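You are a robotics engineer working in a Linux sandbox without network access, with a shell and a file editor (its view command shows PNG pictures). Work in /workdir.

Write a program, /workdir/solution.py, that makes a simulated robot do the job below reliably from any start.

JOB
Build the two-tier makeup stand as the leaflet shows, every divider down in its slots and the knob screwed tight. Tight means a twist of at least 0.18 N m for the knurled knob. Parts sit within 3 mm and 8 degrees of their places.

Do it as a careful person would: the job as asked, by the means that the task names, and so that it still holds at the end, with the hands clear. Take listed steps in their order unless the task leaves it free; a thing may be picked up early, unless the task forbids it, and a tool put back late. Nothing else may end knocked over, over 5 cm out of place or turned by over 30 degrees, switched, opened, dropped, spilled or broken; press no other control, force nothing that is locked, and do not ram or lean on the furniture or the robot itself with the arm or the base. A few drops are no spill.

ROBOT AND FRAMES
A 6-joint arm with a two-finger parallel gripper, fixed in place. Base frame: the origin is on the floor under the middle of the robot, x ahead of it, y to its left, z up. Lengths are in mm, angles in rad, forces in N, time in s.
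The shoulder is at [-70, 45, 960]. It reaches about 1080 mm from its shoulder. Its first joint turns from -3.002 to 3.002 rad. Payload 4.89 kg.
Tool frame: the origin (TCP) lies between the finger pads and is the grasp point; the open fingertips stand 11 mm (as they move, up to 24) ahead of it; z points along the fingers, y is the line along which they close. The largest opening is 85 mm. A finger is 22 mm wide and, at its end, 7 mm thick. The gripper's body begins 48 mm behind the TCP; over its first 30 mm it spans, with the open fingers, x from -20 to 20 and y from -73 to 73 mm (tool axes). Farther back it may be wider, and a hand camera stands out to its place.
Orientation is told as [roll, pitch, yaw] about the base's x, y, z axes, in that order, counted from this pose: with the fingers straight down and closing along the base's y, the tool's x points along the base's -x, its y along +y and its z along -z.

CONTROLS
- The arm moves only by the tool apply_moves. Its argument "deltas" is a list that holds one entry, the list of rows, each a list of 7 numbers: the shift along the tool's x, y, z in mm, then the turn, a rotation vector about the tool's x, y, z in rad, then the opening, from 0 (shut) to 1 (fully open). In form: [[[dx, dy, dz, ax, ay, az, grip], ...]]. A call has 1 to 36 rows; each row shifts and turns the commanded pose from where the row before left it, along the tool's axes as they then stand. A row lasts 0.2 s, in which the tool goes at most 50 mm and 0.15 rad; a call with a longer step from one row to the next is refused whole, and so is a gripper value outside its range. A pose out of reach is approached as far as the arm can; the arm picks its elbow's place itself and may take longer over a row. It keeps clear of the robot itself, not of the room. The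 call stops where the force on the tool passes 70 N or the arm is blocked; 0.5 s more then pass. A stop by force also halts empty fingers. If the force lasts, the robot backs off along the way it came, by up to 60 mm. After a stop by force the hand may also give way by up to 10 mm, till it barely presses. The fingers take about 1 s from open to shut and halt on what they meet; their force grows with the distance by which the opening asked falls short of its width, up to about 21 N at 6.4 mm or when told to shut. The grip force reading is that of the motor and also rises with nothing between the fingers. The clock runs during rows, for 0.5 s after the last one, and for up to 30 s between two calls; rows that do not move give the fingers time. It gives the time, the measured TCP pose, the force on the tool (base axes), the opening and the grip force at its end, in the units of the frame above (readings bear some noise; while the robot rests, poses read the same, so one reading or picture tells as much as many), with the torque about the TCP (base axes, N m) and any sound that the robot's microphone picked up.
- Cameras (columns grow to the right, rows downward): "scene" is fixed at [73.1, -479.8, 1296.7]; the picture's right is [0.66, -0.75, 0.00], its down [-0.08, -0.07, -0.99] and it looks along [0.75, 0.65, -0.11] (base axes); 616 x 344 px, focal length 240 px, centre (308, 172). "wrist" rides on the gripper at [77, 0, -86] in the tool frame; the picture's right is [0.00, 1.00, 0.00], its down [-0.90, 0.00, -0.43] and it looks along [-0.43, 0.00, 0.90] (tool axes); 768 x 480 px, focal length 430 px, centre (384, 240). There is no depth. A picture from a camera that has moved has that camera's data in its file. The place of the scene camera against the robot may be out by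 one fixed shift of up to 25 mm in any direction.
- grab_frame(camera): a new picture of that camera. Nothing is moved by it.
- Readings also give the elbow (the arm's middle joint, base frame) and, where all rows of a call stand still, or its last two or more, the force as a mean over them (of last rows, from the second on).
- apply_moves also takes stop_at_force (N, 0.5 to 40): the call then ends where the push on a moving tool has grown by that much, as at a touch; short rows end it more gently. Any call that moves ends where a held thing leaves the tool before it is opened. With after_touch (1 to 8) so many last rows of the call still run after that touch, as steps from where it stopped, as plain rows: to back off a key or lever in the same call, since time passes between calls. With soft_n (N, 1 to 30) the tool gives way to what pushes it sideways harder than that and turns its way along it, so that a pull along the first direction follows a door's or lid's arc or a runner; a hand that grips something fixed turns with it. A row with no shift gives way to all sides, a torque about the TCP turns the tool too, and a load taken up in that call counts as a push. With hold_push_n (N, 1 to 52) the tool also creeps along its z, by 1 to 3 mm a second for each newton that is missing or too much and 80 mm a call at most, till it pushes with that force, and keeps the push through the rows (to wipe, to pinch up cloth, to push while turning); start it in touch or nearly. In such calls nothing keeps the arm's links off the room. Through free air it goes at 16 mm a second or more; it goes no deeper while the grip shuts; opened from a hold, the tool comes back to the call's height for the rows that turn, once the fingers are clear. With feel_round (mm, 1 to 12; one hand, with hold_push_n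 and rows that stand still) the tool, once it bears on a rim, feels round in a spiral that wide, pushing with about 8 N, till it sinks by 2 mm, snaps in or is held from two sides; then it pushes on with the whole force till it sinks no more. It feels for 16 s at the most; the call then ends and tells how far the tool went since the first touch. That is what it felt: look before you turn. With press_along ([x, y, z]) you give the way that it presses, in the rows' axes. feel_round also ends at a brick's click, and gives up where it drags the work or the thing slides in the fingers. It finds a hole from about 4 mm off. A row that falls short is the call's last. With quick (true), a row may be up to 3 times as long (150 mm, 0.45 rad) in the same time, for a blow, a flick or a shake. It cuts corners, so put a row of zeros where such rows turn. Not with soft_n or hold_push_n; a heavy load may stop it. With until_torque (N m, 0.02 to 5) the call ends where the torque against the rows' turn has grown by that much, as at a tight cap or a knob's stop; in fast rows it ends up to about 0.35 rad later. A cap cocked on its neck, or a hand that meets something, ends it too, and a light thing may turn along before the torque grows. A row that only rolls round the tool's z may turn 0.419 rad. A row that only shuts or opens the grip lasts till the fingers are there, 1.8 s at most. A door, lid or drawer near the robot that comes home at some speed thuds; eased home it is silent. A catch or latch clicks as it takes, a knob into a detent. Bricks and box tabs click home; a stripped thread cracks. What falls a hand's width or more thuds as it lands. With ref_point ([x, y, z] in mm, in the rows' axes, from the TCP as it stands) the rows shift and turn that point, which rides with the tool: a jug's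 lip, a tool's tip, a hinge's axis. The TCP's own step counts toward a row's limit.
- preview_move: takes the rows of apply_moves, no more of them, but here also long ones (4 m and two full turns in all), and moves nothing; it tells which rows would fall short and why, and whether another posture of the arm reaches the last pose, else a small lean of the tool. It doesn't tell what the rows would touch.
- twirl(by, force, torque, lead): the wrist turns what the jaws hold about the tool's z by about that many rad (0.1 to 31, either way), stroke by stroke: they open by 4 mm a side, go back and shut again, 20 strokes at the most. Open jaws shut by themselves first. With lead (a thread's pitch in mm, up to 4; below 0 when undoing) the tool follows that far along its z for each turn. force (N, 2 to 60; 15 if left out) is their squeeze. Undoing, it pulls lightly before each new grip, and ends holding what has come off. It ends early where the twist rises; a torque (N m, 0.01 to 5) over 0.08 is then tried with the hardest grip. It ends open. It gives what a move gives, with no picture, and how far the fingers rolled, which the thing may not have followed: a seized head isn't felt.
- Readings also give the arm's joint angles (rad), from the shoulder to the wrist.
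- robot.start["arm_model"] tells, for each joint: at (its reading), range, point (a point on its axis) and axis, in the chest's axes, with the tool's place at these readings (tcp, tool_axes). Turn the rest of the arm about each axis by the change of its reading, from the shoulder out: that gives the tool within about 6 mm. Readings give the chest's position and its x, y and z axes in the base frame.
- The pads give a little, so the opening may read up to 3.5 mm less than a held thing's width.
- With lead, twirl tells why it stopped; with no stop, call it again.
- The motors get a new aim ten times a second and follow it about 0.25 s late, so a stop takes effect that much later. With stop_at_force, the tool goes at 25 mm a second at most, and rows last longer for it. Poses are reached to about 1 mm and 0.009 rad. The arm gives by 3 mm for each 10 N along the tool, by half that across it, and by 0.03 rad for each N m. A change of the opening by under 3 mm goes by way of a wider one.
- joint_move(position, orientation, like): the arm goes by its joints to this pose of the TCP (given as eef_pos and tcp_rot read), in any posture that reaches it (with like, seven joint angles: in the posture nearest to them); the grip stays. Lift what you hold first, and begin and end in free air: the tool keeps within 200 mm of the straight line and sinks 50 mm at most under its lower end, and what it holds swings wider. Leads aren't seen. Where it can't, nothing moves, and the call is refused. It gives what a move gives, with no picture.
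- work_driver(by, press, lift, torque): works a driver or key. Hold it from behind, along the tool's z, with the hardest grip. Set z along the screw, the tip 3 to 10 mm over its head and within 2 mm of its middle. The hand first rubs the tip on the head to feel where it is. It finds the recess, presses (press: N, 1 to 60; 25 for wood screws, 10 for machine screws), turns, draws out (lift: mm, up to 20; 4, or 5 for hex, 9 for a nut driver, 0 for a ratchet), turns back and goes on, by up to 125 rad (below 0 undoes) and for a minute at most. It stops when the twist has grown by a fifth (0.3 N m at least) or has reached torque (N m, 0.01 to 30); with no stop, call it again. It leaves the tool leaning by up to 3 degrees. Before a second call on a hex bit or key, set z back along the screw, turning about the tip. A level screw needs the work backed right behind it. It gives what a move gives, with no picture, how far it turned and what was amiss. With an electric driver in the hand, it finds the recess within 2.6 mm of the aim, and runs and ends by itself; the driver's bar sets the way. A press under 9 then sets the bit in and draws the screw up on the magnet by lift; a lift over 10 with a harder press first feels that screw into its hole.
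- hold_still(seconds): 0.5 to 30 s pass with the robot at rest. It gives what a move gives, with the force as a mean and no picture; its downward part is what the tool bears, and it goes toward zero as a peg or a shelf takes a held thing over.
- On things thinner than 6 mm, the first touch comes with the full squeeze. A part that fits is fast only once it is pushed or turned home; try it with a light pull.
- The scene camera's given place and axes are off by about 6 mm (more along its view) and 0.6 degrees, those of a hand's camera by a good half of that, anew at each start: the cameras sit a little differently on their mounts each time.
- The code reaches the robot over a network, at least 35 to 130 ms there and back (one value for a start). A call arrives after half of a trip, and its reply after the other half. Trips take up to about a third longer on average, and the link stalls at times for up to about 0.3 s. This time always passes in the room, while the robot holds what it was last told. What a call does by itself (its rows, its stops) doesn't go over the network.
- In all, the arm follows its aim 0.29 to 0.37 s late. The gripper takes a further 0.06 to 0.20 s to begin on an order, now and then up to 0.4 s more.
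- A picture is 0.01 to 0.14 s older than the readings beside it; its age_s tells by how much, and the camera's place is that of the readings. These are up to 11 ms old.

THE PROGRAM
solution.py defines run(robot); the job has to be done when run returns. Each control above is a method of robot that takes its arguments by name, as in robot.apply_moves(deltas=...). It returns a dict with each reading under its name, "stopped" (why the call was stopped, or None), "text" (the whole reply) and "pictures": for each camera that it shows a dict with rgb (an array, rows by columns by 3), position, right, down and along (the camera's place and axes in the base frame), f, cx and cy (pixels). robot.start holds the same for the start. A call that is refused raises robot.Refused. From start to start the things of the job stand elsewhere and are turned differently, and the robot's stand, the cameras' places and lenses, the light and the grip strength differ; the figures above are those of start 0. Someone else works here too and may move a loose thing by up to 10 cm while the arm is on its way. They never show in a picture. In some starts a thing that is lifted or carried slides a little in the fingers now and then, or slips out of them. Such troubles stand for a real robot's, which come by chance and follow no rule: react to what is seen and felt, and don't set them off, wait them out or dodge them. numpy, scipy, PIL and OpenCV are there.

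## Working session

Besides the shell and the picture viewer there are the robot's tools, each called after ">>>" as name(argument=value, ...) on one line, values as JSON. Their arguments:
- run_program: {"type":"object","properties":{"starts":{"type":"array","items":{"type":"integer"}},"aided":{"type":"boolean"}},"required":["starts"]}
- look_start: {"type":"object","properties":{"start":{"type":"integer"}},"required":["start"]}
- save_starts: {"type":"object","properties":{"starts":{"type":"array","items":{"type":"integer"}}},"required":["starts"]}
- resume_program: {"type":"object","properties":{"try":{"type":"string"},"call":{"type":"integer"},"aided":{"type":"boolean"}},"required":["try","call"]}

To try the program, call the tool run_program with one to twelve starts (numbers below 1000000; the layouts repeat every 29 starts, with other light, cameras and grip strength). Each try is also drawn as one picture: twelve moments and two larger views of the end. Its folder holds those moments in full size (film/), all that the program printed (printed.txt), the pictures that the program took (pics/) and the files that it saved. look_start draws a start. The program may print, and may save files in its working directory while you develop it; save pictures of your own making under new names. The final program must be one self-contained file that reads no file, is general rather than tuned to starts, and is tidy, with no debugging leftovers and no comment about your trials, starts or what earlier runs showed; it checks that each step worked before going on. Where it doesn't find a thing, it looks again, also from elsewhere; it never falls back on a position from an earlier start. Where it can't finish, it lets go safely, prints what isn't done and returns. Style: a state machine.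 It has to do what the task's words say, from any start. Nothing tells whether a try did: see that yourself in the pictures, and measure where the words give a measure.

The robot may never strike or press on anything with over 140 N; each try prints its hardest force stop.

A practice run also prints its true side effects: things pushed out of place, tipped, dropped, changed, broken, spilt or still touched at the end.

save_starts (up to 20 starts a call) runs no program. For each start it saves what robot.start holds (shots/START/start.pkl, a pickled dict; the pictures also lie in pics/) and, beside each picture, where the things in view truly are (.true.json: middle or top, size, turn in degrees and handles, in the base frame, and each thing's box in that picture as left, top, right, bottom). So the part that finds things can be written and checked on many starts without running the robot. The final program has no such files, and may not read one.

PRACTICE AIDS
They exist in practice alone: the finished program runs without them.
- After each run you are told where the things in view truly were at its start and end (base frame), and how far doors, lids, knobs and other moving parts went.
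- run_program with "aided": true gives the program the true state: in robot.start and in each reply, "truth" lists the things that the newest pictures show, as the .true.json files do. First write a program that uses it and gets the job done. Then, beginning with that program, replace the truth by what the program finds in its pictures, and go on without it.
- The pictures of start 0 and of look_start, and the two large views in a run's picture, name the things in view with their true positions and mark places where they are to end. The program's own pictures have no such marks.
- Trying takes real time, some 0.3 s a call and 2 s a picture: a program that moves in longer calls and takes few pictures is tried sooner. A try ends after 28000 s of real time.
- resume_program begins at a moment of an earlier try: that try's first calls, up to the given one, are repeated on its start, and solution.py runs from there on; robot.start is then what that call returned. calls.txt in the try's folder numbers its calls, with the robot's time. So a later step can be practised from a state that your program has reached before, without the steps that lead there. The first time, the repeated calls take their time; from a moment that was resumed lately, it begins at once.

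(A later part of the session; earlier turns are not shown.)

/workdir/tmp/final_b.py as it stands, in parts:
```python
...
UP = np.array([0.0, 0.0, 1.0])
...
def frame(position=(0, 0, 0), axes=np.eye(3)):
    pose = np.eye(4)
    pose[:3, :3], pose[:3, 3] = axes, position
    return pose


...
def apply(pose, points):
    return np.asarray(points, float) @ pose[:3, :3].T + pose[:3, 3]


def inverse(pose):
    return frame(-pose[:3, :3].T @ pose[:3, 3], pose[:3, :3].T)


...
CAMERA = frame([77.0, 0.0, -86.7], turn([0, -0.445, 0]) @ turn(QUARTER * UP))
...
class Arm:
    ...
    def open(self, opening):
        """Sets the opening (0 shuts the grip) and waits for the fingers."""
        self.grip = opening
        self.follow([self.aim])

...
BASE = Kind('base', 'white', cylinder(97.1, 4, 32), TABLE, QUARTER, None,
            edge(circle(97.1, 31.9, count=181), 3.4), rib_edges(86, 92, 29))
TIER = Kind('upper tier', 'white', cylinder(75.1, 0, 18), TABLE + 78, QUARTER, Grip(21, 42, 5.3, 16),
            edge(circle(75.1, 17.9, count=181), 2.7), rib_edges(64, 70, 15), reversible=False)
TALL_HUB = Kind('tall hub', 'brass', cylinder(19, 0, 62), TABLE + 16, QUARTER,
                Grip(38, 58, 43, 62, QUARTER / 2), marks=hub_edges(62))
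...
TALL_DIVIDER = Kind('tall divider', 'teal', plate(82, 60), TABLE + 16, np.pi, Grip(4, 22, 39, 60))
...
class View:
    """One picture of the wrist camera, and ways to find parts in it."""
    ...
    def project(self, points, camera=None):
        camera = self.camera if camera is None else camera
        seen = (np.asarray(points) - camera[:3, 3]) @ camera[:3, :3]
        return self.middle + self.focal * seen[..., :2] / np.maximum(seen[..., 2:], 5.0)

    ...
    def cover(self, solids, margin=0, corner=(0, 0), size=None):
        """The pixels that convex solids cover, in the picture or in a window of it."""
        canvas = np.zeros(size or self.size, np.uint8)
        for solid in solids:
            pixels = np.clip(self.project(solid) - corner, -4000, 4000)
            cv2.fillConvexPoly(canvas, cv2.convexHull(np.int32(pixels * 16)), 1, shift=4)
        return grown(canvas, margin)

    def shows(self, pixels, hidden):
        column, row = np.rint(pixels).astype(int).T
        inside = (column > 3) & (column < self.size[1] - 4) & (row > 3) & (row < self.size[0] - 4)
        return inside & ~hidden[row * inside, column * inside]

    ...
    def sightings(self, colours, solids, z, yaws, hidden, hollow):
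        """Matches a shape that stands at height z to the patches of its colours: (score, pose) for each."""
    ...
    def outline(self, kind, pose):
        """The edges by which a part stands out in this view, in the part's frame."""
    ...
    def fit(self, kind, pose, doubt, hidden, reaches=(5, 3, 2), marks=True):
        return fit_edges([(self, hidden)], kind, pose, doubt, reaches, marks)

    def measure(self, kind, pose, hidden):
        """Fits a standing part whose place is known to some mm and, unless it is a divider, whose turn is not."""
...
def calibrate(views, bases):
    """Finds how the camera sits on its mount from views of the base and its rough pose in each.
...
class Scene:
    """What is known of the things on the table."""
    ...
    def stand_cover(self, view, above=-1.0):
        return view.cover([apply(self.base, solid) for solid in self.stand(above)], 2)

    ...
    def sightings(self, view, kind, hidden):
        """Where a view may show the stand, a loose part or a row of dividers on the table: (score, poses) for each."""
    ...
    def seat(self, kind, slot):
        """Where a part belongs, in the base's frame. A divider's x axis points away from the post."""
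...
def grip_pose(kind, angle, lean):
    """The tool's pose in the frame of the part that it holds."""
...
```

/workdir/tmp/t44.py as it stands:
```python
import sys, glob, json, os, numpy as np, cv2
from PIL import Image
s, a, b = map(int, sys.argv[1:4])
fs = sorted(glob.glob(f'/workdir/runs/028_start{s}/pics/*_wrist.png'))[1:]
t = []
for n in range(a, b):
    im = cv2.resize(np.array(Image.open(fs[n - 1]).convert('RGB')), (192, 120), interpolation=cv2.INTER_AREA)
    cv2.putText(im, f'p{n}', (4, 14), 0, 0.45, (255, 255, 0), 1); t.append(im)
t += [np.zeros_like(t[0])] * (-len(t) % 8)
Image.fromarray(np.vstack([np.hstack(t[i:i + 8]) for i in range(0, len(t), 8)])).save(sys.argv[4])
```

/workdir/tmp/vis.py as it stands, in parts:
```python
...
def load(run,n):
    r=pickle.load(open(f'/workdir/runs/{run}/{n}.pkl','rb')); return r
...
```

>>> run_program(starts=[418,419,420,421,422,423,424,425,426,427,434,438])

```text
start 418: the program ran to its end; ended at 1118 s after 560 calls; force stops 0; side effects: none; picture: runs/030_start418/film.png
truly, at the start (base frame, mm): stand base middle [728.0, -150.0, 811.0], turned 47.0 degrees; tall hub middle [734.0, 198.0, 771.0], turned -125.0 degrees; short hub middle [527.0, -187.0, 755.0], turned 167.0 degrees; upper tier middle [637.0, -481.0, 749.0], turned 132.0 degrees; tall divider middle [654.0, 173.0, 776.0], turned -34.0 degrees; tall divider middle [634.0, 144.0, 776.0], turned -34.0 degrees; tall divider middle [614.0, 114.0, 776.0], turned -34.0 degrees; tall divider middle [594.0, 84.0, 776.0], turned -34.0 degrees; short divider middle [808.0, -374.0, 766.0], turned 1.0 degrees; short divider middle [808.0, -410.0, 766.0], turned 1.0 degrees; short divider middle [809.0, -446.0, 766.0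], turned 1.0 degrees; short divider middle [810.0, -482.0, 766.0], turned 1.0 degrees; top disc middle [854.0, 129.0, 744.0], turned 112.0 degrees; knurled knob middle [501.0, 85.0, 752.0], turned -74.0 degrees
truly, at the end (base frame, mm): stand base middle [727.0, -150.0, 811.0], turned 47.0 degrees; tall hub middle [727.0, -150.0, 787.0], turned -132.0 degrees; short hub middle [727.0, -150.0, 849.0], turned -132.0 degrees; upper tier middle [727.0, -150.0, 827.0], turned 137.0 degrees; tall divider middle [693.0, -188.0, 786.0], turned 47.0 degrees; tall divider middle [689.0, -114.0, 786.0], turned -43.0 degrees; tall divider middle [763.0, -112.0, 786.0], turned 47.0 degrees; short divider middle [759.0, -179.0, 842.0], turned -43.0 degrees; short divider middle [756.0, -119.0, 842.0], turned 48.0 degrees; short divider middle [697.0, -122.0, 842.0], turned -42.0 degrees; short divider middle [700.0, -180.0, 842.0], turned 47.0 degrees; top disc middle [727.0, -149.0, 868.0], turned 91.0 degrees; knurled knob middle [727.0, -150.0, 885.0], turned 157.0 degrees; leaflet middle [1021.0, -133.0, 873.0], turned -95.0 degrees; divider holder middle [624.0, 128.0, 749.0], turned -124.0 degrees; divider holder middle [809.0, -430.0, 749.0], turned -88.0 degrees
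The stand is built and its knob is tight.

start 419: the program ran to its end; ended at 829 s after 422 calls; force stops 0; side effects: none; picture: runs/030_start419/film.png
truly, at the start (base frame, mm): stand base middle [504.0, 552.0, 811.0], turned 124.0 degrees; tall hub middle [369.0, 388.0, 771.0], turned 47.0 degrees; short hub middle [334.0, 479.0, 755.0], turned -39.0 degrees; upper tier middle [660.0, 246.0, 749.0], turned -18.0 degrees; tall divider middle [210.0, 647.0, 776.0], turned 71.0 degrees; tall divider middle [244.0, 635.0, 776.0], turned 71.0 degrees; tall divider middle [278.0, 624.0, 776.0], turned 71.0 degrees; tall divider middle [312.0, 612.0, 776.0], turned 71.0 degrees; short divider middle [703.0, 426.0, 766.0], turned 43.0 degrees; short divider middle [727.0, 400.0, 766.0], turned 43.0 degrees; short divider middle [752.0, 373.0, 766.0], turned 43.0 degrees; short divider middle [777.0, 347.0, 766.0], turned 43.0 degrees; top disc middle [385.0, 719.0, 744.0], turned -8.0 degrees
truly, at the end (base frame, mm): stand base middle [504.0, 552.0, 811.0], turned 124.0 degrees; tall hub middle [504.0, 552.0, 787.0], turned 124.0 degrees; short hub middle [504.0, 552.0, 849.0], turned 33.0 degrees; upper tier middle [504.0, 552.0, 827.0], turned 34.0 degrees; tall divider middle [533.0, 508.0, 786.0], turned 123.0 degrees; tall divider middle [461.0, 522.0, 786.0], turned 34.0 degrees; tall divider middle [475.0, 595.0, 786.0], turned 124.0 degrees; short divider middle [539.0, 575.0, 842.0], turned 34.0 degrees; short divider middle [481.0, 586.0, 842.0], turned 124.0 degrees; short divider middle [469.0, 529.0, 842.0], turned 34.0 degrees; short divider middle [527.0, 518.0, 842.0], turned 123.0 degrees; top disc middle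 [504.0, 552.0, 868.0], turned -18.0 degrees; knurled knob middle [504.0, 552.0, 885.0], turned 77.0 degrees; leaflet middle [659.0, 760.0, 873.0], turned -37.0 degrees; divider holder middle [261.0, 629.0, 749.0], turned -19.0 degrees; divider holder middle [740.0, 386.0, 749.0], turned -47.0 degrees
The stand is built and its knob is tight.

start 420: the program ran to its end; ended at 892 s after 438 calls; force stops 0; side effects: none; picture: runs/030_start420/film.png
truly, at the start (base frame, mm): stand base middle [507.0, 667.0, 811.0], turned -61.0 degrees; tall hub middle [139.0, 900.0, 771.0], turned 132.0 degrees; short hub middle [273.0, 676.0, 755.0], turned -175.0 degrees; upper tier middle [581.0, 421.0, 749.0], turned -37.0 degrees; tall divider middle [338.0, 928.0, 776.0], turned 11.0 degrees; tall divider middle [345.0, 892.0, 776.0], turned 11.0 degrees; tall divider middle [352.0, 857.0, 776.0], turned 11.0 degrees; tall divider middle [359.0, 822.0, 776.0], turned 11.0 degrees; short divider middle [695.0, 588.0, 766.0], turned 80.0 degrees; short divider middle [731.0, 582.0, 766.0], turned 80.0 degrees; short divider middle [766.0, 576.0, 766.0], turned 80.0 degrees; short divider middle [802.0, 569.0, 766.0], turned 80.0 degrees; top disc middle [147.0, 750.0, 744.0], turned 49.0 degrees; knurled knob middle [26.0, 801.0, 752.0], turned 140.0 degrees; divider holder middle [348.0, 875.0, 749.0], turned -79.0 degrees
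truly, at the end (base frame, mm): stand base middle [507.0, 667.0, 811.0], turned -61.0 degrees; short hub middle [507.0, 668.0, 849.0], turned -151.0 degrees; upper tier middle [507.0, 667.0, 827.0], turned -61.0 degrees; tall divider middle [533.0, 622.0, 786.0], turned 119.0 degrees; tall divider middle [461.0, 641.0, 786.0], turned -150.0 degrees; tall divider middle [481.0, 713.0, 786.0], turned -61.0 degrees; short divider middle [544.0, 688.0, 842.0], turned 29.0 degrees; short divider middle [487.0, 704.0, 842.0], turned 119.0 degrees; short divider middle [472.0, 647.0, 842.0], turned -150.0 degrees; short divider middle [527.0, 632.0, 842.0], turned -61.0 degrees; top disc middle [507.0, 667.0, 868.0], turned 34.0 degrees; knurled knob middle [507.0, 667.0, 885.0], turned -158.0 degrees; leaflet middle [592.0, 939.0, 873.0], turned -45.0 degrees; divider holder middle [749.0, 579.0, 749.0], turned -10.0 degrees; divider holder middle [348.0, 874.0, 749.0], turned -79.0 degrees
The stand is built and its knob is tight.

start 421: the program ran to its end; ended at 1166 s after 596 calls; force stops 0; side effects: none; picture: runs/030_start421/film.png
truly, at the start (base frame, mm): stand base middle [539.0, 605.0, 811.0], turned -50.0 degrees; tall hub middle [363.0, 558.0, 771.0], turned -31.0 degrees; short hub middle [531.0, 366.0, 755.0], turned 154.0 degrees; upper tier middle [672.0, 315.0, 749.0], turned -63.0 degrees; tall divider middle [265.0, 838.0, 776.0], turned 73.0 degrees; tall divider middle [299.0, 827.0, 776.0], turned 73.0 degrees; tall divider middle [334.0, 817.0, 776.0], turned 73.0 degrees; tall divider middle [368.0, 807.0, 776.0], turned 73.0 degrees; short divider middle [781.0, 561.0, 766.0], turned 36.0 degrees; short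 divider middle [802.0, 532.0, 766.0], turned 36.0 degrees; short divider middle [823.0, 503.0, 766.0], turned 36.0 degrees; short divider middle [845.0, 474.0, 766.0], turned 36.0 degrees; top disc middle [170.0, 878.0, 744.0], turned -94.0 degrees; knurled knob middle [457.0, 865.0, 752.0], turned 149.0 degrees
truly, at the end (base frame, mm): stand base middle [539.0, 605.0, 811.0], turned -50.0 degrees; short hub middle [539.0, 605.0, 849.0], turned -140.0 degrees; upper tier middle [539.0, 605.0, 827.0], turned -51.0 degrees; tall divider middle [504.0, 645.0, 786.0], turned 130.0 degrees; tall divider middle [499.0, 571.0, 786.0], turned 40.0 degrees; tall divider middle [571.0, 565.0, 786.0], turned -51.0 degrees; short divider middle [571.0, 631.0, 842.0], turned 40.0 degrees; short divider middle [513.0, 636.0, 842.0], turned 129.0 degrees; short divider middle [506.0, 578.0, 842.0], turned 39.0 degrees; short divider middle [565.0, 573.0, 842.0], turned -51.0 degrees; top disc middle [539.0, 605.0, 868.0], turned -123.0 degrees; knurled knob middle [539.0, 605.0, 885.0], turned -139.0 degrees; leaflet middle [739.0, 859.0, 873.0], turned -53.0 degrees; divider holder middle [813.0, 517.0, 749.0], turned -54.0 degrees; divider holder middle [317.0, 822.0, 749.0], turned -17.0 degrees
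The stand is built and its knob is tight.

start 422: the program ran to its end; ended at 836 s after 417 calls; force stops 0; side effects: none; picture: runs/030_start422/film.png
truly, at the start (base frame, mm): stand base middle [571.0, 528.0, 811.0], turned 18.0 degrees; tall hub middle [341.0, 577.0, 771.0], turned 7.0 degrees; short hub middle [428.0, 420.0, 755.0], turned -99.0 degrees; upper tier middle [721.0, 222.0, 749.0], turned -136.0 degrees; tall divider middle [315.0, 751.0, 776.0], turned 52.0 degrees; tall divider middle [343.0, 729.0, 776.0], turned 52.0 degrees; tall divider middle [372.0, 707.0, 776.0], turned 52.0 degrees; tall divider middle [400.0, 685.0, 776.0], turned 52.0 degrees; short divider middle [750.0, 422.0, 766.0], turned 59.0 degrees; short divider middle [781.0, 403.0, 766.0], turned 59.0 degrees; short divider middle [812.0, 385.0, 766.0], turned 59.0 degrees; short divider middle [843.0, 366.0, 766.0], turned 59.0 degrees; top disc middle [275.0, 653.0, 744.0], turned 65.0 degrees; knurled knob middle [415.0, 812.0, 752.0], turned 40.0 degrees
truly, at the end (base frame, mm): stand base middle [571.0, 528.0, 811.0], turned 18.0 degrees; short hub middle [572.0, 528.0, 849.0], turned -72.0 degrees; upper tier middle [572.0, 528.0, 827.0], turned -162.0 degrees; tall divider middle [588.0, 478.0, 786.0], turned 108.0 degrees; tall divider middle [522.0, 512.0, 786.0], turned 18.0 degrees; tall divider middle [555.0, 577.0, 786.0], turned 108.0 degrees; short divider middle [611.0, 541.0, 842.0], turned 18.0 degrees; short divider middle [559.0, 567.0, 842.0], turned 108.0 degrees; short divider middle [533.0, 516.0, 842.0], turned 18.0 degrees; short divider middle [584.0, 489.0, 842.0], turned 108.0 degrees; top disc middle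 [571.0, 528.0, 868.0], turned 38.0 degrees; knurled knob middle [571.0, 528.0, 885.0], turned 114.0 degrees; divider holder middle [796.0, 394.0, 749.0], turned -31.0 degrees; leaflet middle [855.0, 639.0, 873.0], turned -54.0 degrees; divider holder middle [358.0, 718.0, 749.0], turned -38.0 degrees
The stand is built and its knob is tight.

start 423: the program ran to its end; ended at 363 s after 217 calls; force stops 0; side effects: none; picture: runs/030_start423/film.png
truly, at the start (base frame, mm): stand base middle [554.0, 612.0, 811.0], turned -94.0 degrees; tall hub middle [237.0, 598.0, 771.0], turned -63.0 degrees; short hub middle [587.0, 295.0, 755.0], turned 128.0 degrees; upper tier middle [682.0, 201.0, 749.0], turned 46.0 degrees; tall divider middle [227.0, 815.0, 776.0], turned 46.0 degrees; tall divider middle [252.0, 790.0, 776.0], turned 46.0 degrees; tall divider middle [278.0, 765.0, 776.0], turned 46.0 degrees; tall divider middle [304.0, 740.0, 776.0], turned 46.0 degrees; short divider middle [691.0, 467.0, 766.0], turned 49.0 degrees; short divider middle [718.0, 443.0, 766.0], turned 49.0 degrees; short divider middle [745.0, 420.0, 766.0], turned 49.0 degrees; short divider middle [773.0, 396.0, 766.0], turned 49.0 degrees; top disc middle [385.0, 502.0, 744.0], turned 62.0 degrees; knurled knob middle [89.0, 802.0, 752.0], turned 164.0 degrees; divider holder middle [265.0, 778.0, 749.0], turned -44.0 degrees
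truly, at the end (base frame, mm): stand base middle [554.0, 612.0, 811.0], turned -94.0 degrees; tall hub middle [555.0, 612.0, 787.0], turned -93.0 degrees; short hub middle [587.0, 295.0, 755.0], turned 128.0 degrees; upper tier middle [682.0, 201.0, 749.0], turned 46.0 degrees; tall divider middle [551.0, 561.0, 786.0], turned 86.0 degrees; tall divider middle [502.0, 615.0, 786.0], turned -3.0 degrees; tall divider middle [558.0, 664.0, 786.0], turned 87.0 degrees; tall divider middle [606.0, 609.0, 786.0], turned -4.0 degrees; short divider middle [691.0, 467.0, 766.0], turned 49.0 degrees; short divider middle [718.0, 443.0, 766.0], turned 49.0 degrees; short divider middle [745.0, 420.0, 766.0], turned 49.0 degrees; short divider middle [773.0, 396.0, 766.0], turned 49.0 degrees; top disc middle [385.0, 502.0, 744.0], turned 62.0 degrees; knurled knob middle [89.0, 802.0, 752.0], turned 164.0 degrees; divider holder middle [732.0, 431.0, 749.0], turned -41.0 degrees
Stopped: the stand is no longer to be seen. Not fitted: 1 x upper tier, 1 x short hub, 4 x short divider, 1 x top disc, 1 x knob. The knob is not tight.

start 424: the program ran to its end; ended at 935 s after 447 calls; force stops 0; side effects: none; picture: runs/030_start424/film.png
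truly, at the start (base frame, mm): stand base middle [468.0, 462.0, 811.0], turned 45.0 degrees; tall hub middle [569.0, 666.0, 771.0], turned 140.0 degrees; short hub middle [839.0, 294.0, 755.0], turned -178.0 degrees; upper tier middle [631.0, 313.0, 749.0], turned -54.0 degrees; tall divider middle [318.0, 806.0, 776.0], turned 52.0 degrees; tall divider middle [346.0, 784.0, 776.0], turned 52.0 degrees; tall divider middle [375.0, 762.0, 776.0], turned 52.0 degrees; tall divider middle [403.0, 740.0, 776.0], turned 52.0 degrees; short divider middle [769.0, 474.0, 766.0], turned 27.0 degrees; short divider middle [785.0, 442.0, 766.0], turned 27.0 degrees; short divider middle [802.0, 410.0, 766.0], turned 27.0 degrees; short divider middle [818.0, 378.0, 766.0], turned 27.0 degrees; top disc middle [516.0, 716.0, 744.0], turned -133.0 degrees; knurled knob middle [331.0, 580.0, 752.0], turned -114.0 degrees; divider holder middle [360.0, 773.0, 749.0], turned -38.0 degrees
truly, at the end (base frame, mm): stand base middle [468.0, 462.0, 811.0], turned 45.0 degrees; short hub middle [468.0, 462.0, 849.0], turned 135.0 degrees; upper tier middle [468.0, 462.0, 827.0], turned -45.0 degrees; tall divider middle [504.0, 426.0, 786.0], turned -46.0 degrees; tall divider middle [431.0, 426.0, 786.0], turned 44.0 degrees; tall divider middle [431.0, 499.0, 786.0], turned -45.0 degrees; short divider middle [497.0, 434.0, 842.0], turned -45.0 degrees; short divider middle [439.0, 434.0, 842.0], turned 45.0 degrees; short divider middle [439.0, 491.0, 842.0], turned -45.0 degrees; short divider middle [497.0, 491.0, 842.0], turned 45.0 degrees; top disc middle [468.0, 463.0, 868.0], turned -133.0 degrees; knurled knob middle [468.0, 462.0, 885.0], turned 10.0 degrees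; divider holder middle [360.0, 774.0, 749.0], turned -38.0 degrees; divider holder middle [793.0, 427.0, 749.0], turned -63.0 degrees
The stand is built and its knob is tight.

start 425: the program ran to its end; ended at 897 s after 427 calls; force stops 0; side effects: none; picture: runs/030_start425/film.png
truly, at the start (base frame, mm): stand base middle [486.0, 644.0, 811.0], turned 30.0 degrees; tall hub middle [197.0, 660.0, 771.0], turned -102.0 degrees; short hub middle [315.0, 730.0, 755.0], turned 44.0 degrees; upper tier middle [653.0, 386.0, 749.0], turned 77.0 degrees; tall divider middle [219.0, 886.0, 776.0], turned 71.0 degrees; tall divider middle [253.0, 874.0, 776.0], turned 71.0 degrees; tall divider middle [287.0, 862.0, 776.0], turned 71.0 degrees; tall divider middle [321.0, 851.0, 776.0], turned 71.0 degrees; short divider middle [686.0, 586.0, 766.0], turned 42.0 degrees; short divider middle [710.0, 560.0, 766.0], turned 42.0 degrees; short divider middle [734.0, 533.0, 766.0], turned 42.0 degrees; short divider middle [758.0, 506.0, 766.0], turned 42.0 degrees; top disc middle [285.0, 569.0, 744.0], turned -38.0 degrees; knurled knob middle [166.0, 761.0, 752.0], turned 63.0 degrees
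truly, at the end (base frame, mm): stand base middle [486.0, 644.0, 811.0], turned 30.0 degrees; short hub middle [486.0, 644.0, 849.0], turned 32.0 degrees; upper tier middle [486.0, 644.0, 827.0], turned 121.0 degrees; tall divider middle [512.0, 599.0, 786.0], turned 120.0 degrees; tall divider middle [441.0, 618.0, 786.0], turned 30.0 degrees; tall divider middle [460.0, 689.0, 786.0], turned 121.0 degrees; short divider middle [522.0, 664.0, 842.0], turned 30.0 degrees; short divider middle [465.0, 680.0, 842.0], turned 120.0 degrees; short divider middle [451.0, 623.0, 842.0], turned 30.0 degrees; short divider middle [507.0, 609.0, 842.0], turned 120.0 degrees; top disc middle [487.0, 644.0, 868.0], turned -30.0 degrees; knurled knob middle [486.0, 644.0, 885.0], turned 156.0 degrees; divider holder middle [722.0, 546.0, 749.0], turned -48.0 degrees; leaflet middle [738.0, 839.0, 873.0], turned -45.0 degrees; divider holder middle [270.0, 868.0, 749.0], turned -19.0 degrees
The stand is built and its knob is tight.

start 426: the program ran to its end; ended at 943 s after 456 calls; force stops 0; side effects: none; picture: runs/030_start426/film.png
truly, at the start (base frame, mm): stand base middle [663.0, 630.0, 811.0], turned 136.0 degrees; tall hub middle [310.0, 936.0, 771.0], turned -106.0 degrees; short hub middle [453.0, 646.0, 755.0], turned -51.0 degrees; upper tier middle [778.0, 336.0, 749.0], turned -133.0 degrees; tall divider middle [431.0, 797.0, 776.0], turned 83.0 degrees; tall divider middle [502.0, 787.0, 776.0], turned 83.0 degrees; tall divider middle [538.0, 783.0, 776.0], turned 83.0 degrees; short divider middle [783.0, 532.0, 766.0], turned 36.0 degrees; short divider middle [804.0, 502.0, 766.0], turned 36.0 degrees; short divider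 middle [825.0, 473.0, 766.0], turned 36.0 degrees; short divider middle [846.0, 444.0, 766.0], turned 36.0 degrees; knurled knob middle [416.0, 685.0, 752.0], turned 135.0 degrees
truly, at the end (base frame, mm): stand base middle [663.0, 630.0, 811.0], turned 137.0 degrees; tall hub middle [663.0, 630.0, 787.0], turned -134.0 degrees; short hub middle [663.0, 630.0, 849.0], turned -43.0 degrees; upper tier middle [662.0, 630.0, 827.0], turned -133.0 degrees; tall divider middle [701.0, 594.0, 786.0], turned -44.0 degrees; tall divider middle [624.0, 666.0, 786.0], turned -43.0 degrees; tall divider middle [628.0, 593.0, 786.0], turned -133.0 degrees; short divider middle [693.0, 602.0, 842.0], turned -43.0 degrees; short divider middle [632.0, 659.0, 842.0], turned -43.0 degrees; short divider middle [635.0, 600.0, 842.0], turned 47.0 degrees; short divider middle [691.0, 659.0, 842.0], turned 47.0 degrees; top disc middle [663.0, 630.0, 868.0], turned 175.0 degrees; knurled knob middle [663.0, 630.0, 885.0], turned -118.0 degrees; divider holder middle [814.0, 489.0, 749.0], turned -54.0 degrees; divider holder middle [483.0, 790.0, 749.0], turned -7.0 degrees; leaflet middle [761.0, 946.0, 873.0], turned -35.0 degrees
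The stand is built and its knob is tight.

start 427: the program ran to its end; ended at 904 s after 454 calls; force stops 0; side effects: none; picture: runs/030_start427/film.png
truly, at the start (base frame, mm): stand base middle [549.0, 490.0, 811.0], turned 131.0 degrees; tall hub middle [395.0, 579.0, 771.0], turned -149.0 degrees; short hub middle [706.0, 379.0, 755.0], turned -120.0 degrees; upper tier middle [799.0, 240.0, 749.0], turned -129.0 degrees; tall divider middle [420.0, 850.0, 776.0], turned 53.0 degrees; tall divider middle [449.0, 828.0, 776.0], turned 53.0 degrees; tall divider middle [477.0, 807.0, 776.0], turned 53.0 degrees; tall divider middle [506.0, 785.0, 776.0], turned 53.0 degrees; short divider middle [814.0, 475.0, 766.0], turned 37.0 degrees; short divider middle [835.0, 447.0, 766.0], turned 37.0 degrees; short divider middle [857.0, 418.0, 766.0], turned 37.0 degrees; short divider middle [879.0, 389.0, 766.0], turned 37.0 degrees; top disc middle [294.0, 619.0, 744.0], turned -162.0 degrees; knurled knob middle [522.0, 671.0, 752.0], turned 57.0 degrees; divider holder middle [846.0, 432.0, 749.0], turned -53.0 degrees
truly, at the end (base frame, mm): stand base middle [635.0, 538.0, 811.0], turned 129.0 degrees; tall hub middle [635.0, 538.0, 787.0], turned 131.0 degrees; short hub middle [635.0, 538.0, 849.0], turned -139.0 degrees; upper tier middle [635.0, 538.0, 827.0], turned -141.0 degrees; tall divider middle [669.0, 498.0, 786.0], turned -51.0 degrees; tall divider middle [595.0, 505.0, 786.0], turned 40.0 degrees; tall divider middle [602.0, 578.0, 786.0], turned -50.0 degrees; short divider middle [668.0, 565.0, 842.0], turned 39.0 degrees; short divider middle [609.0, 570.0, 842.0], turned -51.0 degrees; short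 divider middle [604.0, 512.0, 842.0], turned 40.0 degrees; short divider middle [662.0, 507.0, 842.0], turned -51.0 degrees; top disc middle [635.0, 538.0, 868.0], turned 170.0 degrees; knurled knob middle [635.0, 538.0, 885.0], turned -167.0 degrees; leaflet middle [803.0, 728.0, 873.0], turned -39.0 degrees; divider holder middle [845.0, 433.0, 749.0], turned -53.0 degrees; divider holder middle [463.0, 818.0, 749.0], turned -37.0 degrees
The stand is built and its knob is tight.

start 434: the program ran to its end; ended at 957 s after 472 calls; force stops 0; side effects: none; picture: runs/030_start434/film.png
truly, at the start (base frame, mm): stand base middle [450.0, 621.0, 811.0], turned 58.0 degrees; tall hub middle [277.0, 691.0, 771.0], turned -130.0 degrees; short hub middle [175.0, 651.0, 755.0], turned -170.0 degrees; upper tier middle [578.0, 390.0, 749.0], turned 47.0 degrees; tall divider middle [107.0, 835.0, 776.0], turned 50.0 degrees; tall divider middle [135.0, 812.0, 776.0], turned 50.0 degrees; tall divider middle [162.0, 789.0, 776.0], turned 50.0 degrees; tall divider middle [190.0, 766.0, 776.0], turned 50.0 degrees; short divider middle [654.0, 498.0, 766.0], turned 70.0 degrees; short divider middle [687.0, 486.0, 766.0], turned 70.0 degrees; short divider middle [721.0, 474.0, 766.0], turned 70.0 degrees; short divider middle [755.0, 462.0, 766.0], turned 70.0 degrees; top disc middle [208.0, 901.0, 744.0], turned 11.0 degrees; knurled knob middle [277.0, 559.0, 752.0], turned -6.0 degrees; divider holder middle [148.0, 801.0, 749.0], turned -40.0 degrees
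truly, at the end (base frame, mm): stand base middle [450.0, 621.0, 811.0], turned 58.0 degrees; short hub middle [450.0, 621.0, 849.0], turned 148.0 degrees; upper tier middle [450.0, 622.0, 827.0], turned 59.0 degrees; tall divider middle [423.0, 578.0, 786.0], turned 59.0 degrees; tall divider middle [404.0, 649.0, 786.0], turned -31.0 degrees; tall divider middle [494.0, 595.0, 786.0], turned -32.0 degrees; short divider middle [485.0, 601.0, 842.0], turned -31.0 degrees; short divider middle [471.0, 657.0, 842.0], turned 60.0 degrees; short divider middle [414.0, 643.0, 842.0], turned -30.0 degrees; short divider middle [428.0, 585.0, 842.0], turned 59.0 degrees; top disc middle [450.0, 621.0, 868.0], turned -20.0 degrees; knurled knob middle [450.0, 621.0, 885.0], turned 112.0 degrees; leaflet middle [646.0, 858.0, 873.0], turned -43.0 degrees; divider holder middle [708.0, 479.0, 749.0], turned -20.0 degrees; divider holder middle [149.0, 800.0, 749.0], turned -40.0 degrees
The stand is built and its knob is tight.

start 438: the program ran to its end; ended at 952 s after 497 calls; force stops 0; side effects: none; picture: runs/030_start438/film.png
truly, at the start (base frame, mm): stand base middle [496.0, 658.0, 811.0], turned 44.0 degrees; tall hub middle [520.0, 474.0, 771.0], turned -51.0 degrees; short hub middle [255.0, 464.0, 755.0], turned 153.0 degrees; upper tier middle [684.0, 367.0, 749.0], turned 46.0 degrees; tall divider middle [160.0, 741.0, 776.0], turned 75.0 degrees; tall divider middle [195.0, 732.0, 776.0], turned 75.0 degrees; tall divider middle [230.0, 722.0, 776.0], turned 75.0 degrees; tall divider middle [264.0, 712.0, 776.0], turned 75.0 degrees; short divider middle [724.0, 534.0, 766.0], turned 32.0 degrees; short divider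 middle [743.0, 503.0, 766.0], turned 32.0 degrees; short divider middle [762.0, 473.0, 766.0], turned 32.0 degrees; top disc middle [392.0, 517.0, 744.0], turned -137.0 degrees
truly, at the end (base frame, mm): stand base middle [496.0, 657.0, 811.0], turned 44.0 degrees; short hub middle [496.0, 657.0, 849.0], turned -135.0 degrees; upper tier middle [496.0, 657.0, 827.0], turned 45.0 degrees; tall divider middle [532.0, 621.0, 786.0], turned -46.0 degrees; tall divider middle [459.0, 621.0, 786.0], turned 44.0 degrees; tall divider middle [460.0, 695.0, 786.0], turned 134.0 degrees; short divider middle [525.0, 628.0, 842.0], turned -46.0 degrees; short divider middle [467.0, 628.0, 842.0], turned 45.0 degrees; short divider middle [467.0, 686.0, 842.0], turned 134.0 degrees; short divider middle [526.0, 686.0, 842.0], turned 44.0 degrees; top disc middle [496.0, 657.0, 868.0], turned -137.0 degrees; knurled knob middle [496.0, 657.0, 885.0], turned 7.0 degrees; leaflet middle [709.0, 772.0, 873.0], turned -45.0 degrees; divider holder middle [734.0, 518.0, 749.0], turned -58.0 degrees; divider holder middle [212.0, 727.0, 749.0], turned -15.0 degrees
The stand is built and its knob is tight.
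```

```bash
cd /workdir && cmp solution.py tmp/final_b.py && grep -c grab runs/030_start423/calls.txt && sed -i 's#028_start{s}#0{28 if s < 400 else 30}_start{s}#; s/(192, 120)/(W, W * 5 \/\/ 8)/; s/^t = \[\]/t = []; C = int(os.environ.get("C", 8)); W = 1536 \/\/ C/; s/% 8)/% C)/; s/t\[i:i + 8\]/t[i:i + C]/; s/len(t), 8)/len(t), C)/' tmp/t44.py && n=$(grep -c grab runs/030_start423/calls.txt) && C=3 python3 tmp/t44.py 423 $((n-8)) $((n+1)) tmp/m.png
```

```text
61
```

View /workdir/tmp/m.png

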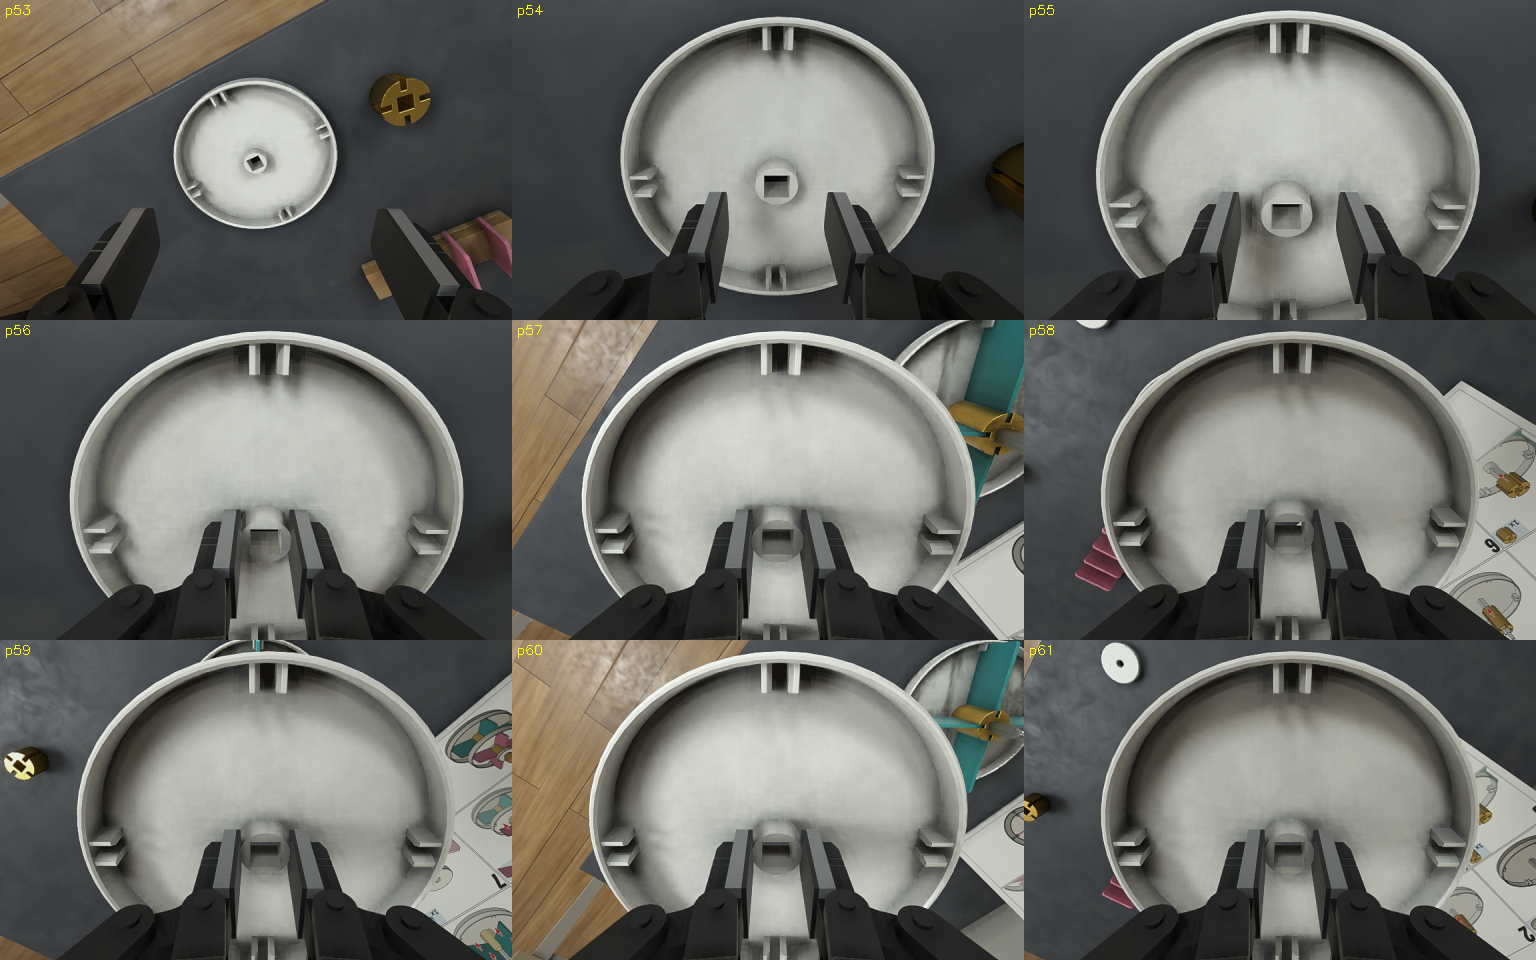

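```bash
cd /workdir && for d in runs/02[2356]_*; do awk '/FIND_STAND/{on=1;next} /ALIGN|CARRY|DROPPED|GAVE/{on=0} on&&/fit base/{match($0,/share [0-9.]+/); printf "%s ", substr($0,RSTART+6,4)} END{printf "| "}' $d/log.txt; done; echo
cat > tmp/t47.py <<'EOF'
import sys, glob, json, os, types, numpy as np, cv2
from PIL import Image
exec(''.join(open(f).read() for f in sorted(glob.glob('/workdir/src/[a-f]_*.py'))))
np.set_printoptions(precision=2, suppress=True, linewidth=200)
fs = sorted(glob.glob('/workdir/runs/030_start423/pics/*_wrist.png'))[1:]
def pic(n):
    p = json.load(open(fs[n - 1][:-4] + '.json')); p['rgb'] = np.array(Image.open(fs[n - 1]).convert('RGB')); return p
sc = Scene(); sc.table[:] = True
first_close = next(n for n in range(1, 20) if View(pic(n), np.eye(4), 85).tool[2, 3] < 950)
vs = [View(pic(n), np.eye(4), 85.3) for n in range(first_close - 1, first_close + 5)]
bs = [v.fit(BASE, max(sc.sightings(v, BASE, v.fingers), key=first)[1][0], (8, 8, 8, 0.02, 0.02, 0), v.fingers, (12, 6, 3), marks=False)[0] for v in vs]
mount, base, _ = calibrate(vs, bs); sc.base = vs[-1].measure(BASE, base, vs[-1].fingers)[0]
sc.fitted = [(TALL_HUB, sc.seat(TALL_HUB, 0))]
for k in range(4): sc.fitted.append((TALL_DIVIDER, sc.seat(TALL_DIVIDER, k)))
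held = inverse(grip_pose(TIER, 0, 0))
def hidden(v):
    body = apply(v.tool @ held, TIER.body); return v.fingers | v.cover([np.r_[body, body - 8 * UP]], 4)
if __name__ == '__main__':
    print(sc.base[:3, 3])
    for n in range(57, 62):
        v = View(pic(n), mount, 21); h = hidden(v) | sc.stand_cover(v, 33)
        pieces = apply(sc.base, v.outline(BASE, sc.base)); vis = v.shows(v.project(pieces.mean(1)), h)
        p, s = v.fit(BASE, sc.base, (1.5, 1.5, 0, 0, 0, 0.01), h)
        print(n, 'stand in tool axes', apply(inverse(v.tool), sc.base[:3, 3]), 'visible', vis.sum(), 'of', len(pieces), len(BASE.marks), 'share %.2f' % s, (p - sc.base)[:3, 3])
    v = View(pic(57), mount, 21); h0 = hidden(v); t0 = frame(sc.base[:3, 3] * [1, 1, 0] + 915 * UP, v.tool[:3, :3])
    for up in (50, 120, 190, 260):
        print('up', up)
        for ahead in (-60, 0, 60, 120, 180):
            row = []
            for aside in (140, 170, 200, 230, 260, 290, 320, 350):
                v.camera = t0 @ frame((ahead, -aside, -up)) @ CAMERA
                row.append(v.shows(v.project(apply(sc.base, v.outline(BASE, sc.base)[:, 0])), h0 | sc.stand_cover(v, 33)).sum())
            print('  ahead', ahead, np.array(row))
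EOF
python3 tmp/t47.py
```

```text
0.42 0.99 | | 0.38 0.96 | 0.37 1.00 | 0.54 1.00 | 0.42 1.00 0.44 1.00 | 0.35 1.00 | 0.42 1.00 | 0.51 0.98 | 0.44 0.97 | 0.61 0.98 | 0.47 0.99 | 0.33 0.97 | 0.61 0.98 | 0.63 1.00 | | 0.42 1.00 | 0.42 0.98 | 0.61 1.00 | 0.65 | 0.42 0.58 0.99 | 0.44 1.00 | 0.44 1.00 | 0.66 | 0.65 | 0.35 1.00 | 0.63 1.00 | 0.66 | 0.33 1.00 | | 0.56 1.00 | 0.47 1.00 | 0.35 1.00 | 0.42 0.97 | 0.42 1.00 | 0.68 | 0.40 0.90 | 0.42 1.00 | 0.42 1.00 | 0.30 0.98 | 0.42 1.00 | 0.42 0.00 0.93 | 
[554.65 611.84 739.98]
57 stand in tool axes [  0.79 200.25 241.7 ] visible 13 of 118 96 share 0.31 [0.1  0.34 0.  ]
58 stand in tool axes [ -49.95 -105.58  313.25] visible 0 of 129 96 share 0.00 [0. 0. 0.]
59 stand in tool axes [  2.04  -2.07 311.39] visible 15 of 179 96 share 0.45 [-0.25 -0.19  0.  ]
60 stand in tool axes [  1.55 276.17 361.11] visible 20 of 110 96 share 0.49 [-0.13  0.04  0.  ]
61 stand in tool axes [ -89.95 -100.67  359.92] visible 0 of 123 96 share 0.00 [0. 0. 0.]
up 50
  ahead -60 [19 15  6  4 15  5  0  0]
  ahead 0 [41 13 13  2  7 18  6  0]
  ahead 60 [38 45 20  9  5 13 18  6]
  ahead 120 [ 0 39 25  9 12 15 23 17]
  ahead 180 [ 0 21 32  9  3  0  4 24]
up 120
  ahead -60 [26 32 24 15  7 13 12  1]
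  ahead 0 [39 45 46 21 12  3 11 13]
  ahead 60 [ 0 39 44 34 22  8  6 16]
  ahead 120 [ 0  0 27 40 24 10  9 13]
  ahead 180 [ 0  0  0 34 40 13 11 16]
up 190
  ahead -60 [21 27 33 40 26 15 15 11]
  ahead 0 [42 45 51 57 58 28 14  8]
  ahead 60 [ 0  0 36 42 46 35 24  7]
  ahead 120 [ 0  0  0 12 37 43 26 12]
  ahead 180 [ 0  0  0  0 17 37 44 16]
up 260
  ahead -60 [18 23 29 34 41 45 25 23]
  ahead 0 [37 42 44 50 56 62 48 25]
  ahead 60 [ 0  0  6 36 41 46 53 35]
  ahead 120 [ 0  0  0  0  0 36 41 49]
  ahead 180 [ 0  0  0  0  0  0 32 38]
```

```bash
cd /workdir; cmp solution.py tmp/final_b.py && echo same; ls; grep -n "find_stand" -r src/*.py; cat tmp/t42.py; cat tmp/t47.py
```

```text
same
mk.sh
mkchaos.sh
mktest.sh
pics
runs
shots
solution.py
src
start0
tmp
src/f_job.py:260:            return self.find_stand
src/f_job.py:354:    def find_stand(self):
src/f_job.py:379:            return self.find_stand
src/z_dev.py:54:for _n in 'survey calibrate_camera locate choose_grip grasp lift carry search retrieve set_down put_back dropped find_stand align insert withdraw release start_thread tighten inspect finish'.split():
# searches (three close views with lean 0.1) and the stand's place over time, from the saved pictures
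import sys, glob, json, os, numpy as np, cv2
from PIL import Image
exec(open('/workdir/solution.py').read())
tiles = []
for s in (91, 88, 86, 201, 215, 229, 243, 257, 271, 285, 299, 313, 327, 341, 355):
    fs = sorted(glob.glob(f'/workdir/runs/02{8 if s > 200 else 6}_start{s}/pics/*_wrist.png'))[1:]
    ps = [json.load(open(f[:-4] + '.json')) for f in fs]
    at = []
    for p in ps:
        c, a = np.array(p['position']), np.array(p['along']); d = (780 - c[2]) / a[2]; at.append((d, c + a * d, a))
    hits = [i for i in range(1, len(ps) - 1) if all(abs(at[j][0] - 270) < 6 and gap(at[j][1], at[i][1]) < 8 for j in (i - 1, i, i + 1))
            and at[i - 1][2] @ at[i + 1][2] < 0.97]
    print(s, [(i + 1, os.path.basename(fs[i])[:3], at[i][1][:2].round()) for i in hits])
    for i in hits * (s > 200):
        for j in (i - 3, i):
            im = cv2.resize(np.array(Image.open(fs[j]).convert('RGB')), (320, 200), interpolation=cv2.INTER_AREA)
            cv2.putText(im, f'{s} p{j + 1}', (4, 18), 0, 0.6, (255, 255, 0), 2); tiles.append(im)
tiles += [np.zeros((200, 320, 3), np.uint8)] * (-len(tiles) % 4)
Image.fromarray(np.vstack([np.hstack(tiles[i:i + 4]) for i in range(0, len(tiles), 4)])).save('/workdir/tmp/m.png')
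for s, a, b in ((229, (430, 566), (490, 538)), (327, (437, 627), (440, 707))):
    out = []
    for i, f in enumerate(sorted(glob.glob(f'/workdir/runs/028_start{s}/pics/*_wrist.png'))[1:60]):
        p = json.load(open(f[:-4] + '.json')); p['rgb'] = np.array(Image.open(f).convert('RGB')); v = View(p, np.eye(4), 60)
        sh = [v.fit(BASE, upright((*xy, 740)), (8, 8, 8, 0.02, 0.02, 0), v.fingers, (12, 6, 3), marks=False)[1] for xy in (a, b)]
        if max(sh) > 0.6: out.append('p%d:%s(z%.0f)' % (i + 1, 'old' if sh[0] > sh[1] else 'NEW', v.tool[2, 3]))
    print(s, ' '.join(out))
import sys, glob, json, os, types, numpy as np, cv2
from PIL import Image
exec(''.join(open(f).read() for f in sorted(glob.glob('/workdir/src/[a-f]_*.py'))))
np.set_printoptions(precision=2, suppress=True, linewidth=200)
fs = sorted(glob.glob('/workdir/runs/030_start423/pics/*_wrist.png'))[1:]
def pic(n):
    p = json.load(open(fs[n - 1][:-4] + '.json')); p['rgb'] = np.array(Image.open(fs[n - 1]).convert('RGB')); return p
sc = Scene(); sc.table[:] = True
first_close = next(n for n in range(1, 20) if View(pic(n), np.eye(4), 85).tool[2, 3] < 950)
vs = [View(pic(n), np.eye(4), 85.3) for n in range(first_close - 1, first_close + 5)]
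bs = [v.fit(BASE, max(sc.sightings(v, BASE, v.fingers), key=first)[1][0], (8, 8, 8, 0.02, 0.02, 0), v.fingers, (12, 6, 3), marks=False)[0] for v in vs]
mount, base, _ = calibrate(vs, bs); sc.base = vs[-1].measure(BASE, base, vs[-1].fingers)[0]
sc.fitted = [(TALL_HUB, sc.seat(TALL_HUB, 0))]
for k in range(4): sc.fitted.append((TALL_DIVIDER, sc.seat(TALL_DIVIDER, k)))
held = inverse(grip_pose(TIER, 0, 0))
def hidden(v):
    body = apply(v.tool @ held, TIER.body); return v.fingers | v.cover([np.r_[body, body - 8 * UP]], 4)
if __name__ == '__main__':
    print(sc.base[:3, 3])
    for n in range(57, 62):
        v = View(pic(n), mount, 21); h = hidden(v) | sc.stand_cover(v, 33)
        pieces = apply(sc.base, v.outline(BASE, sc.base)); vis = v.shows(v.project(pieces.mean(1)), h)
        p, s = v.fit(BASE, sc.base, (1.5, 1.5, 0, 0, 0, 0.01), h)
        print(n, 'stand in tool axes', apply(inverse(v.tool), sc.base[:3, 3]), 'visible', vis.sum(), 'of', len(pieces), len(BASE.marks), 'share %.2f' % s, (p - sc.base)[:3, 3])
    v = View(pic(57), mount, 21); h0 = hidden(v); t0 = frame(sc.base[:3, 3] * [1, 1, 0] + 915 * UP, v.tool[:3, :3])
    for up in (50, 120, 190, 260):
        print('up', up)
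        for ahead in (-60, 0, 60, 120, 180):
            row = []
            for aside in (140, 170, 200, 230, 260, 290, 320, 350):
                v.camera = t0 @ frame((ahead, -aside, -up)) @ CAMERA
                row.append(v.shows(v.project(apply(sc.base, v.outline(BASE, sc.base)[:, 0])), h0 | sc.stand_cover(v, 33)).sum())
            print('  ahead', ahead, np.array(row))
```

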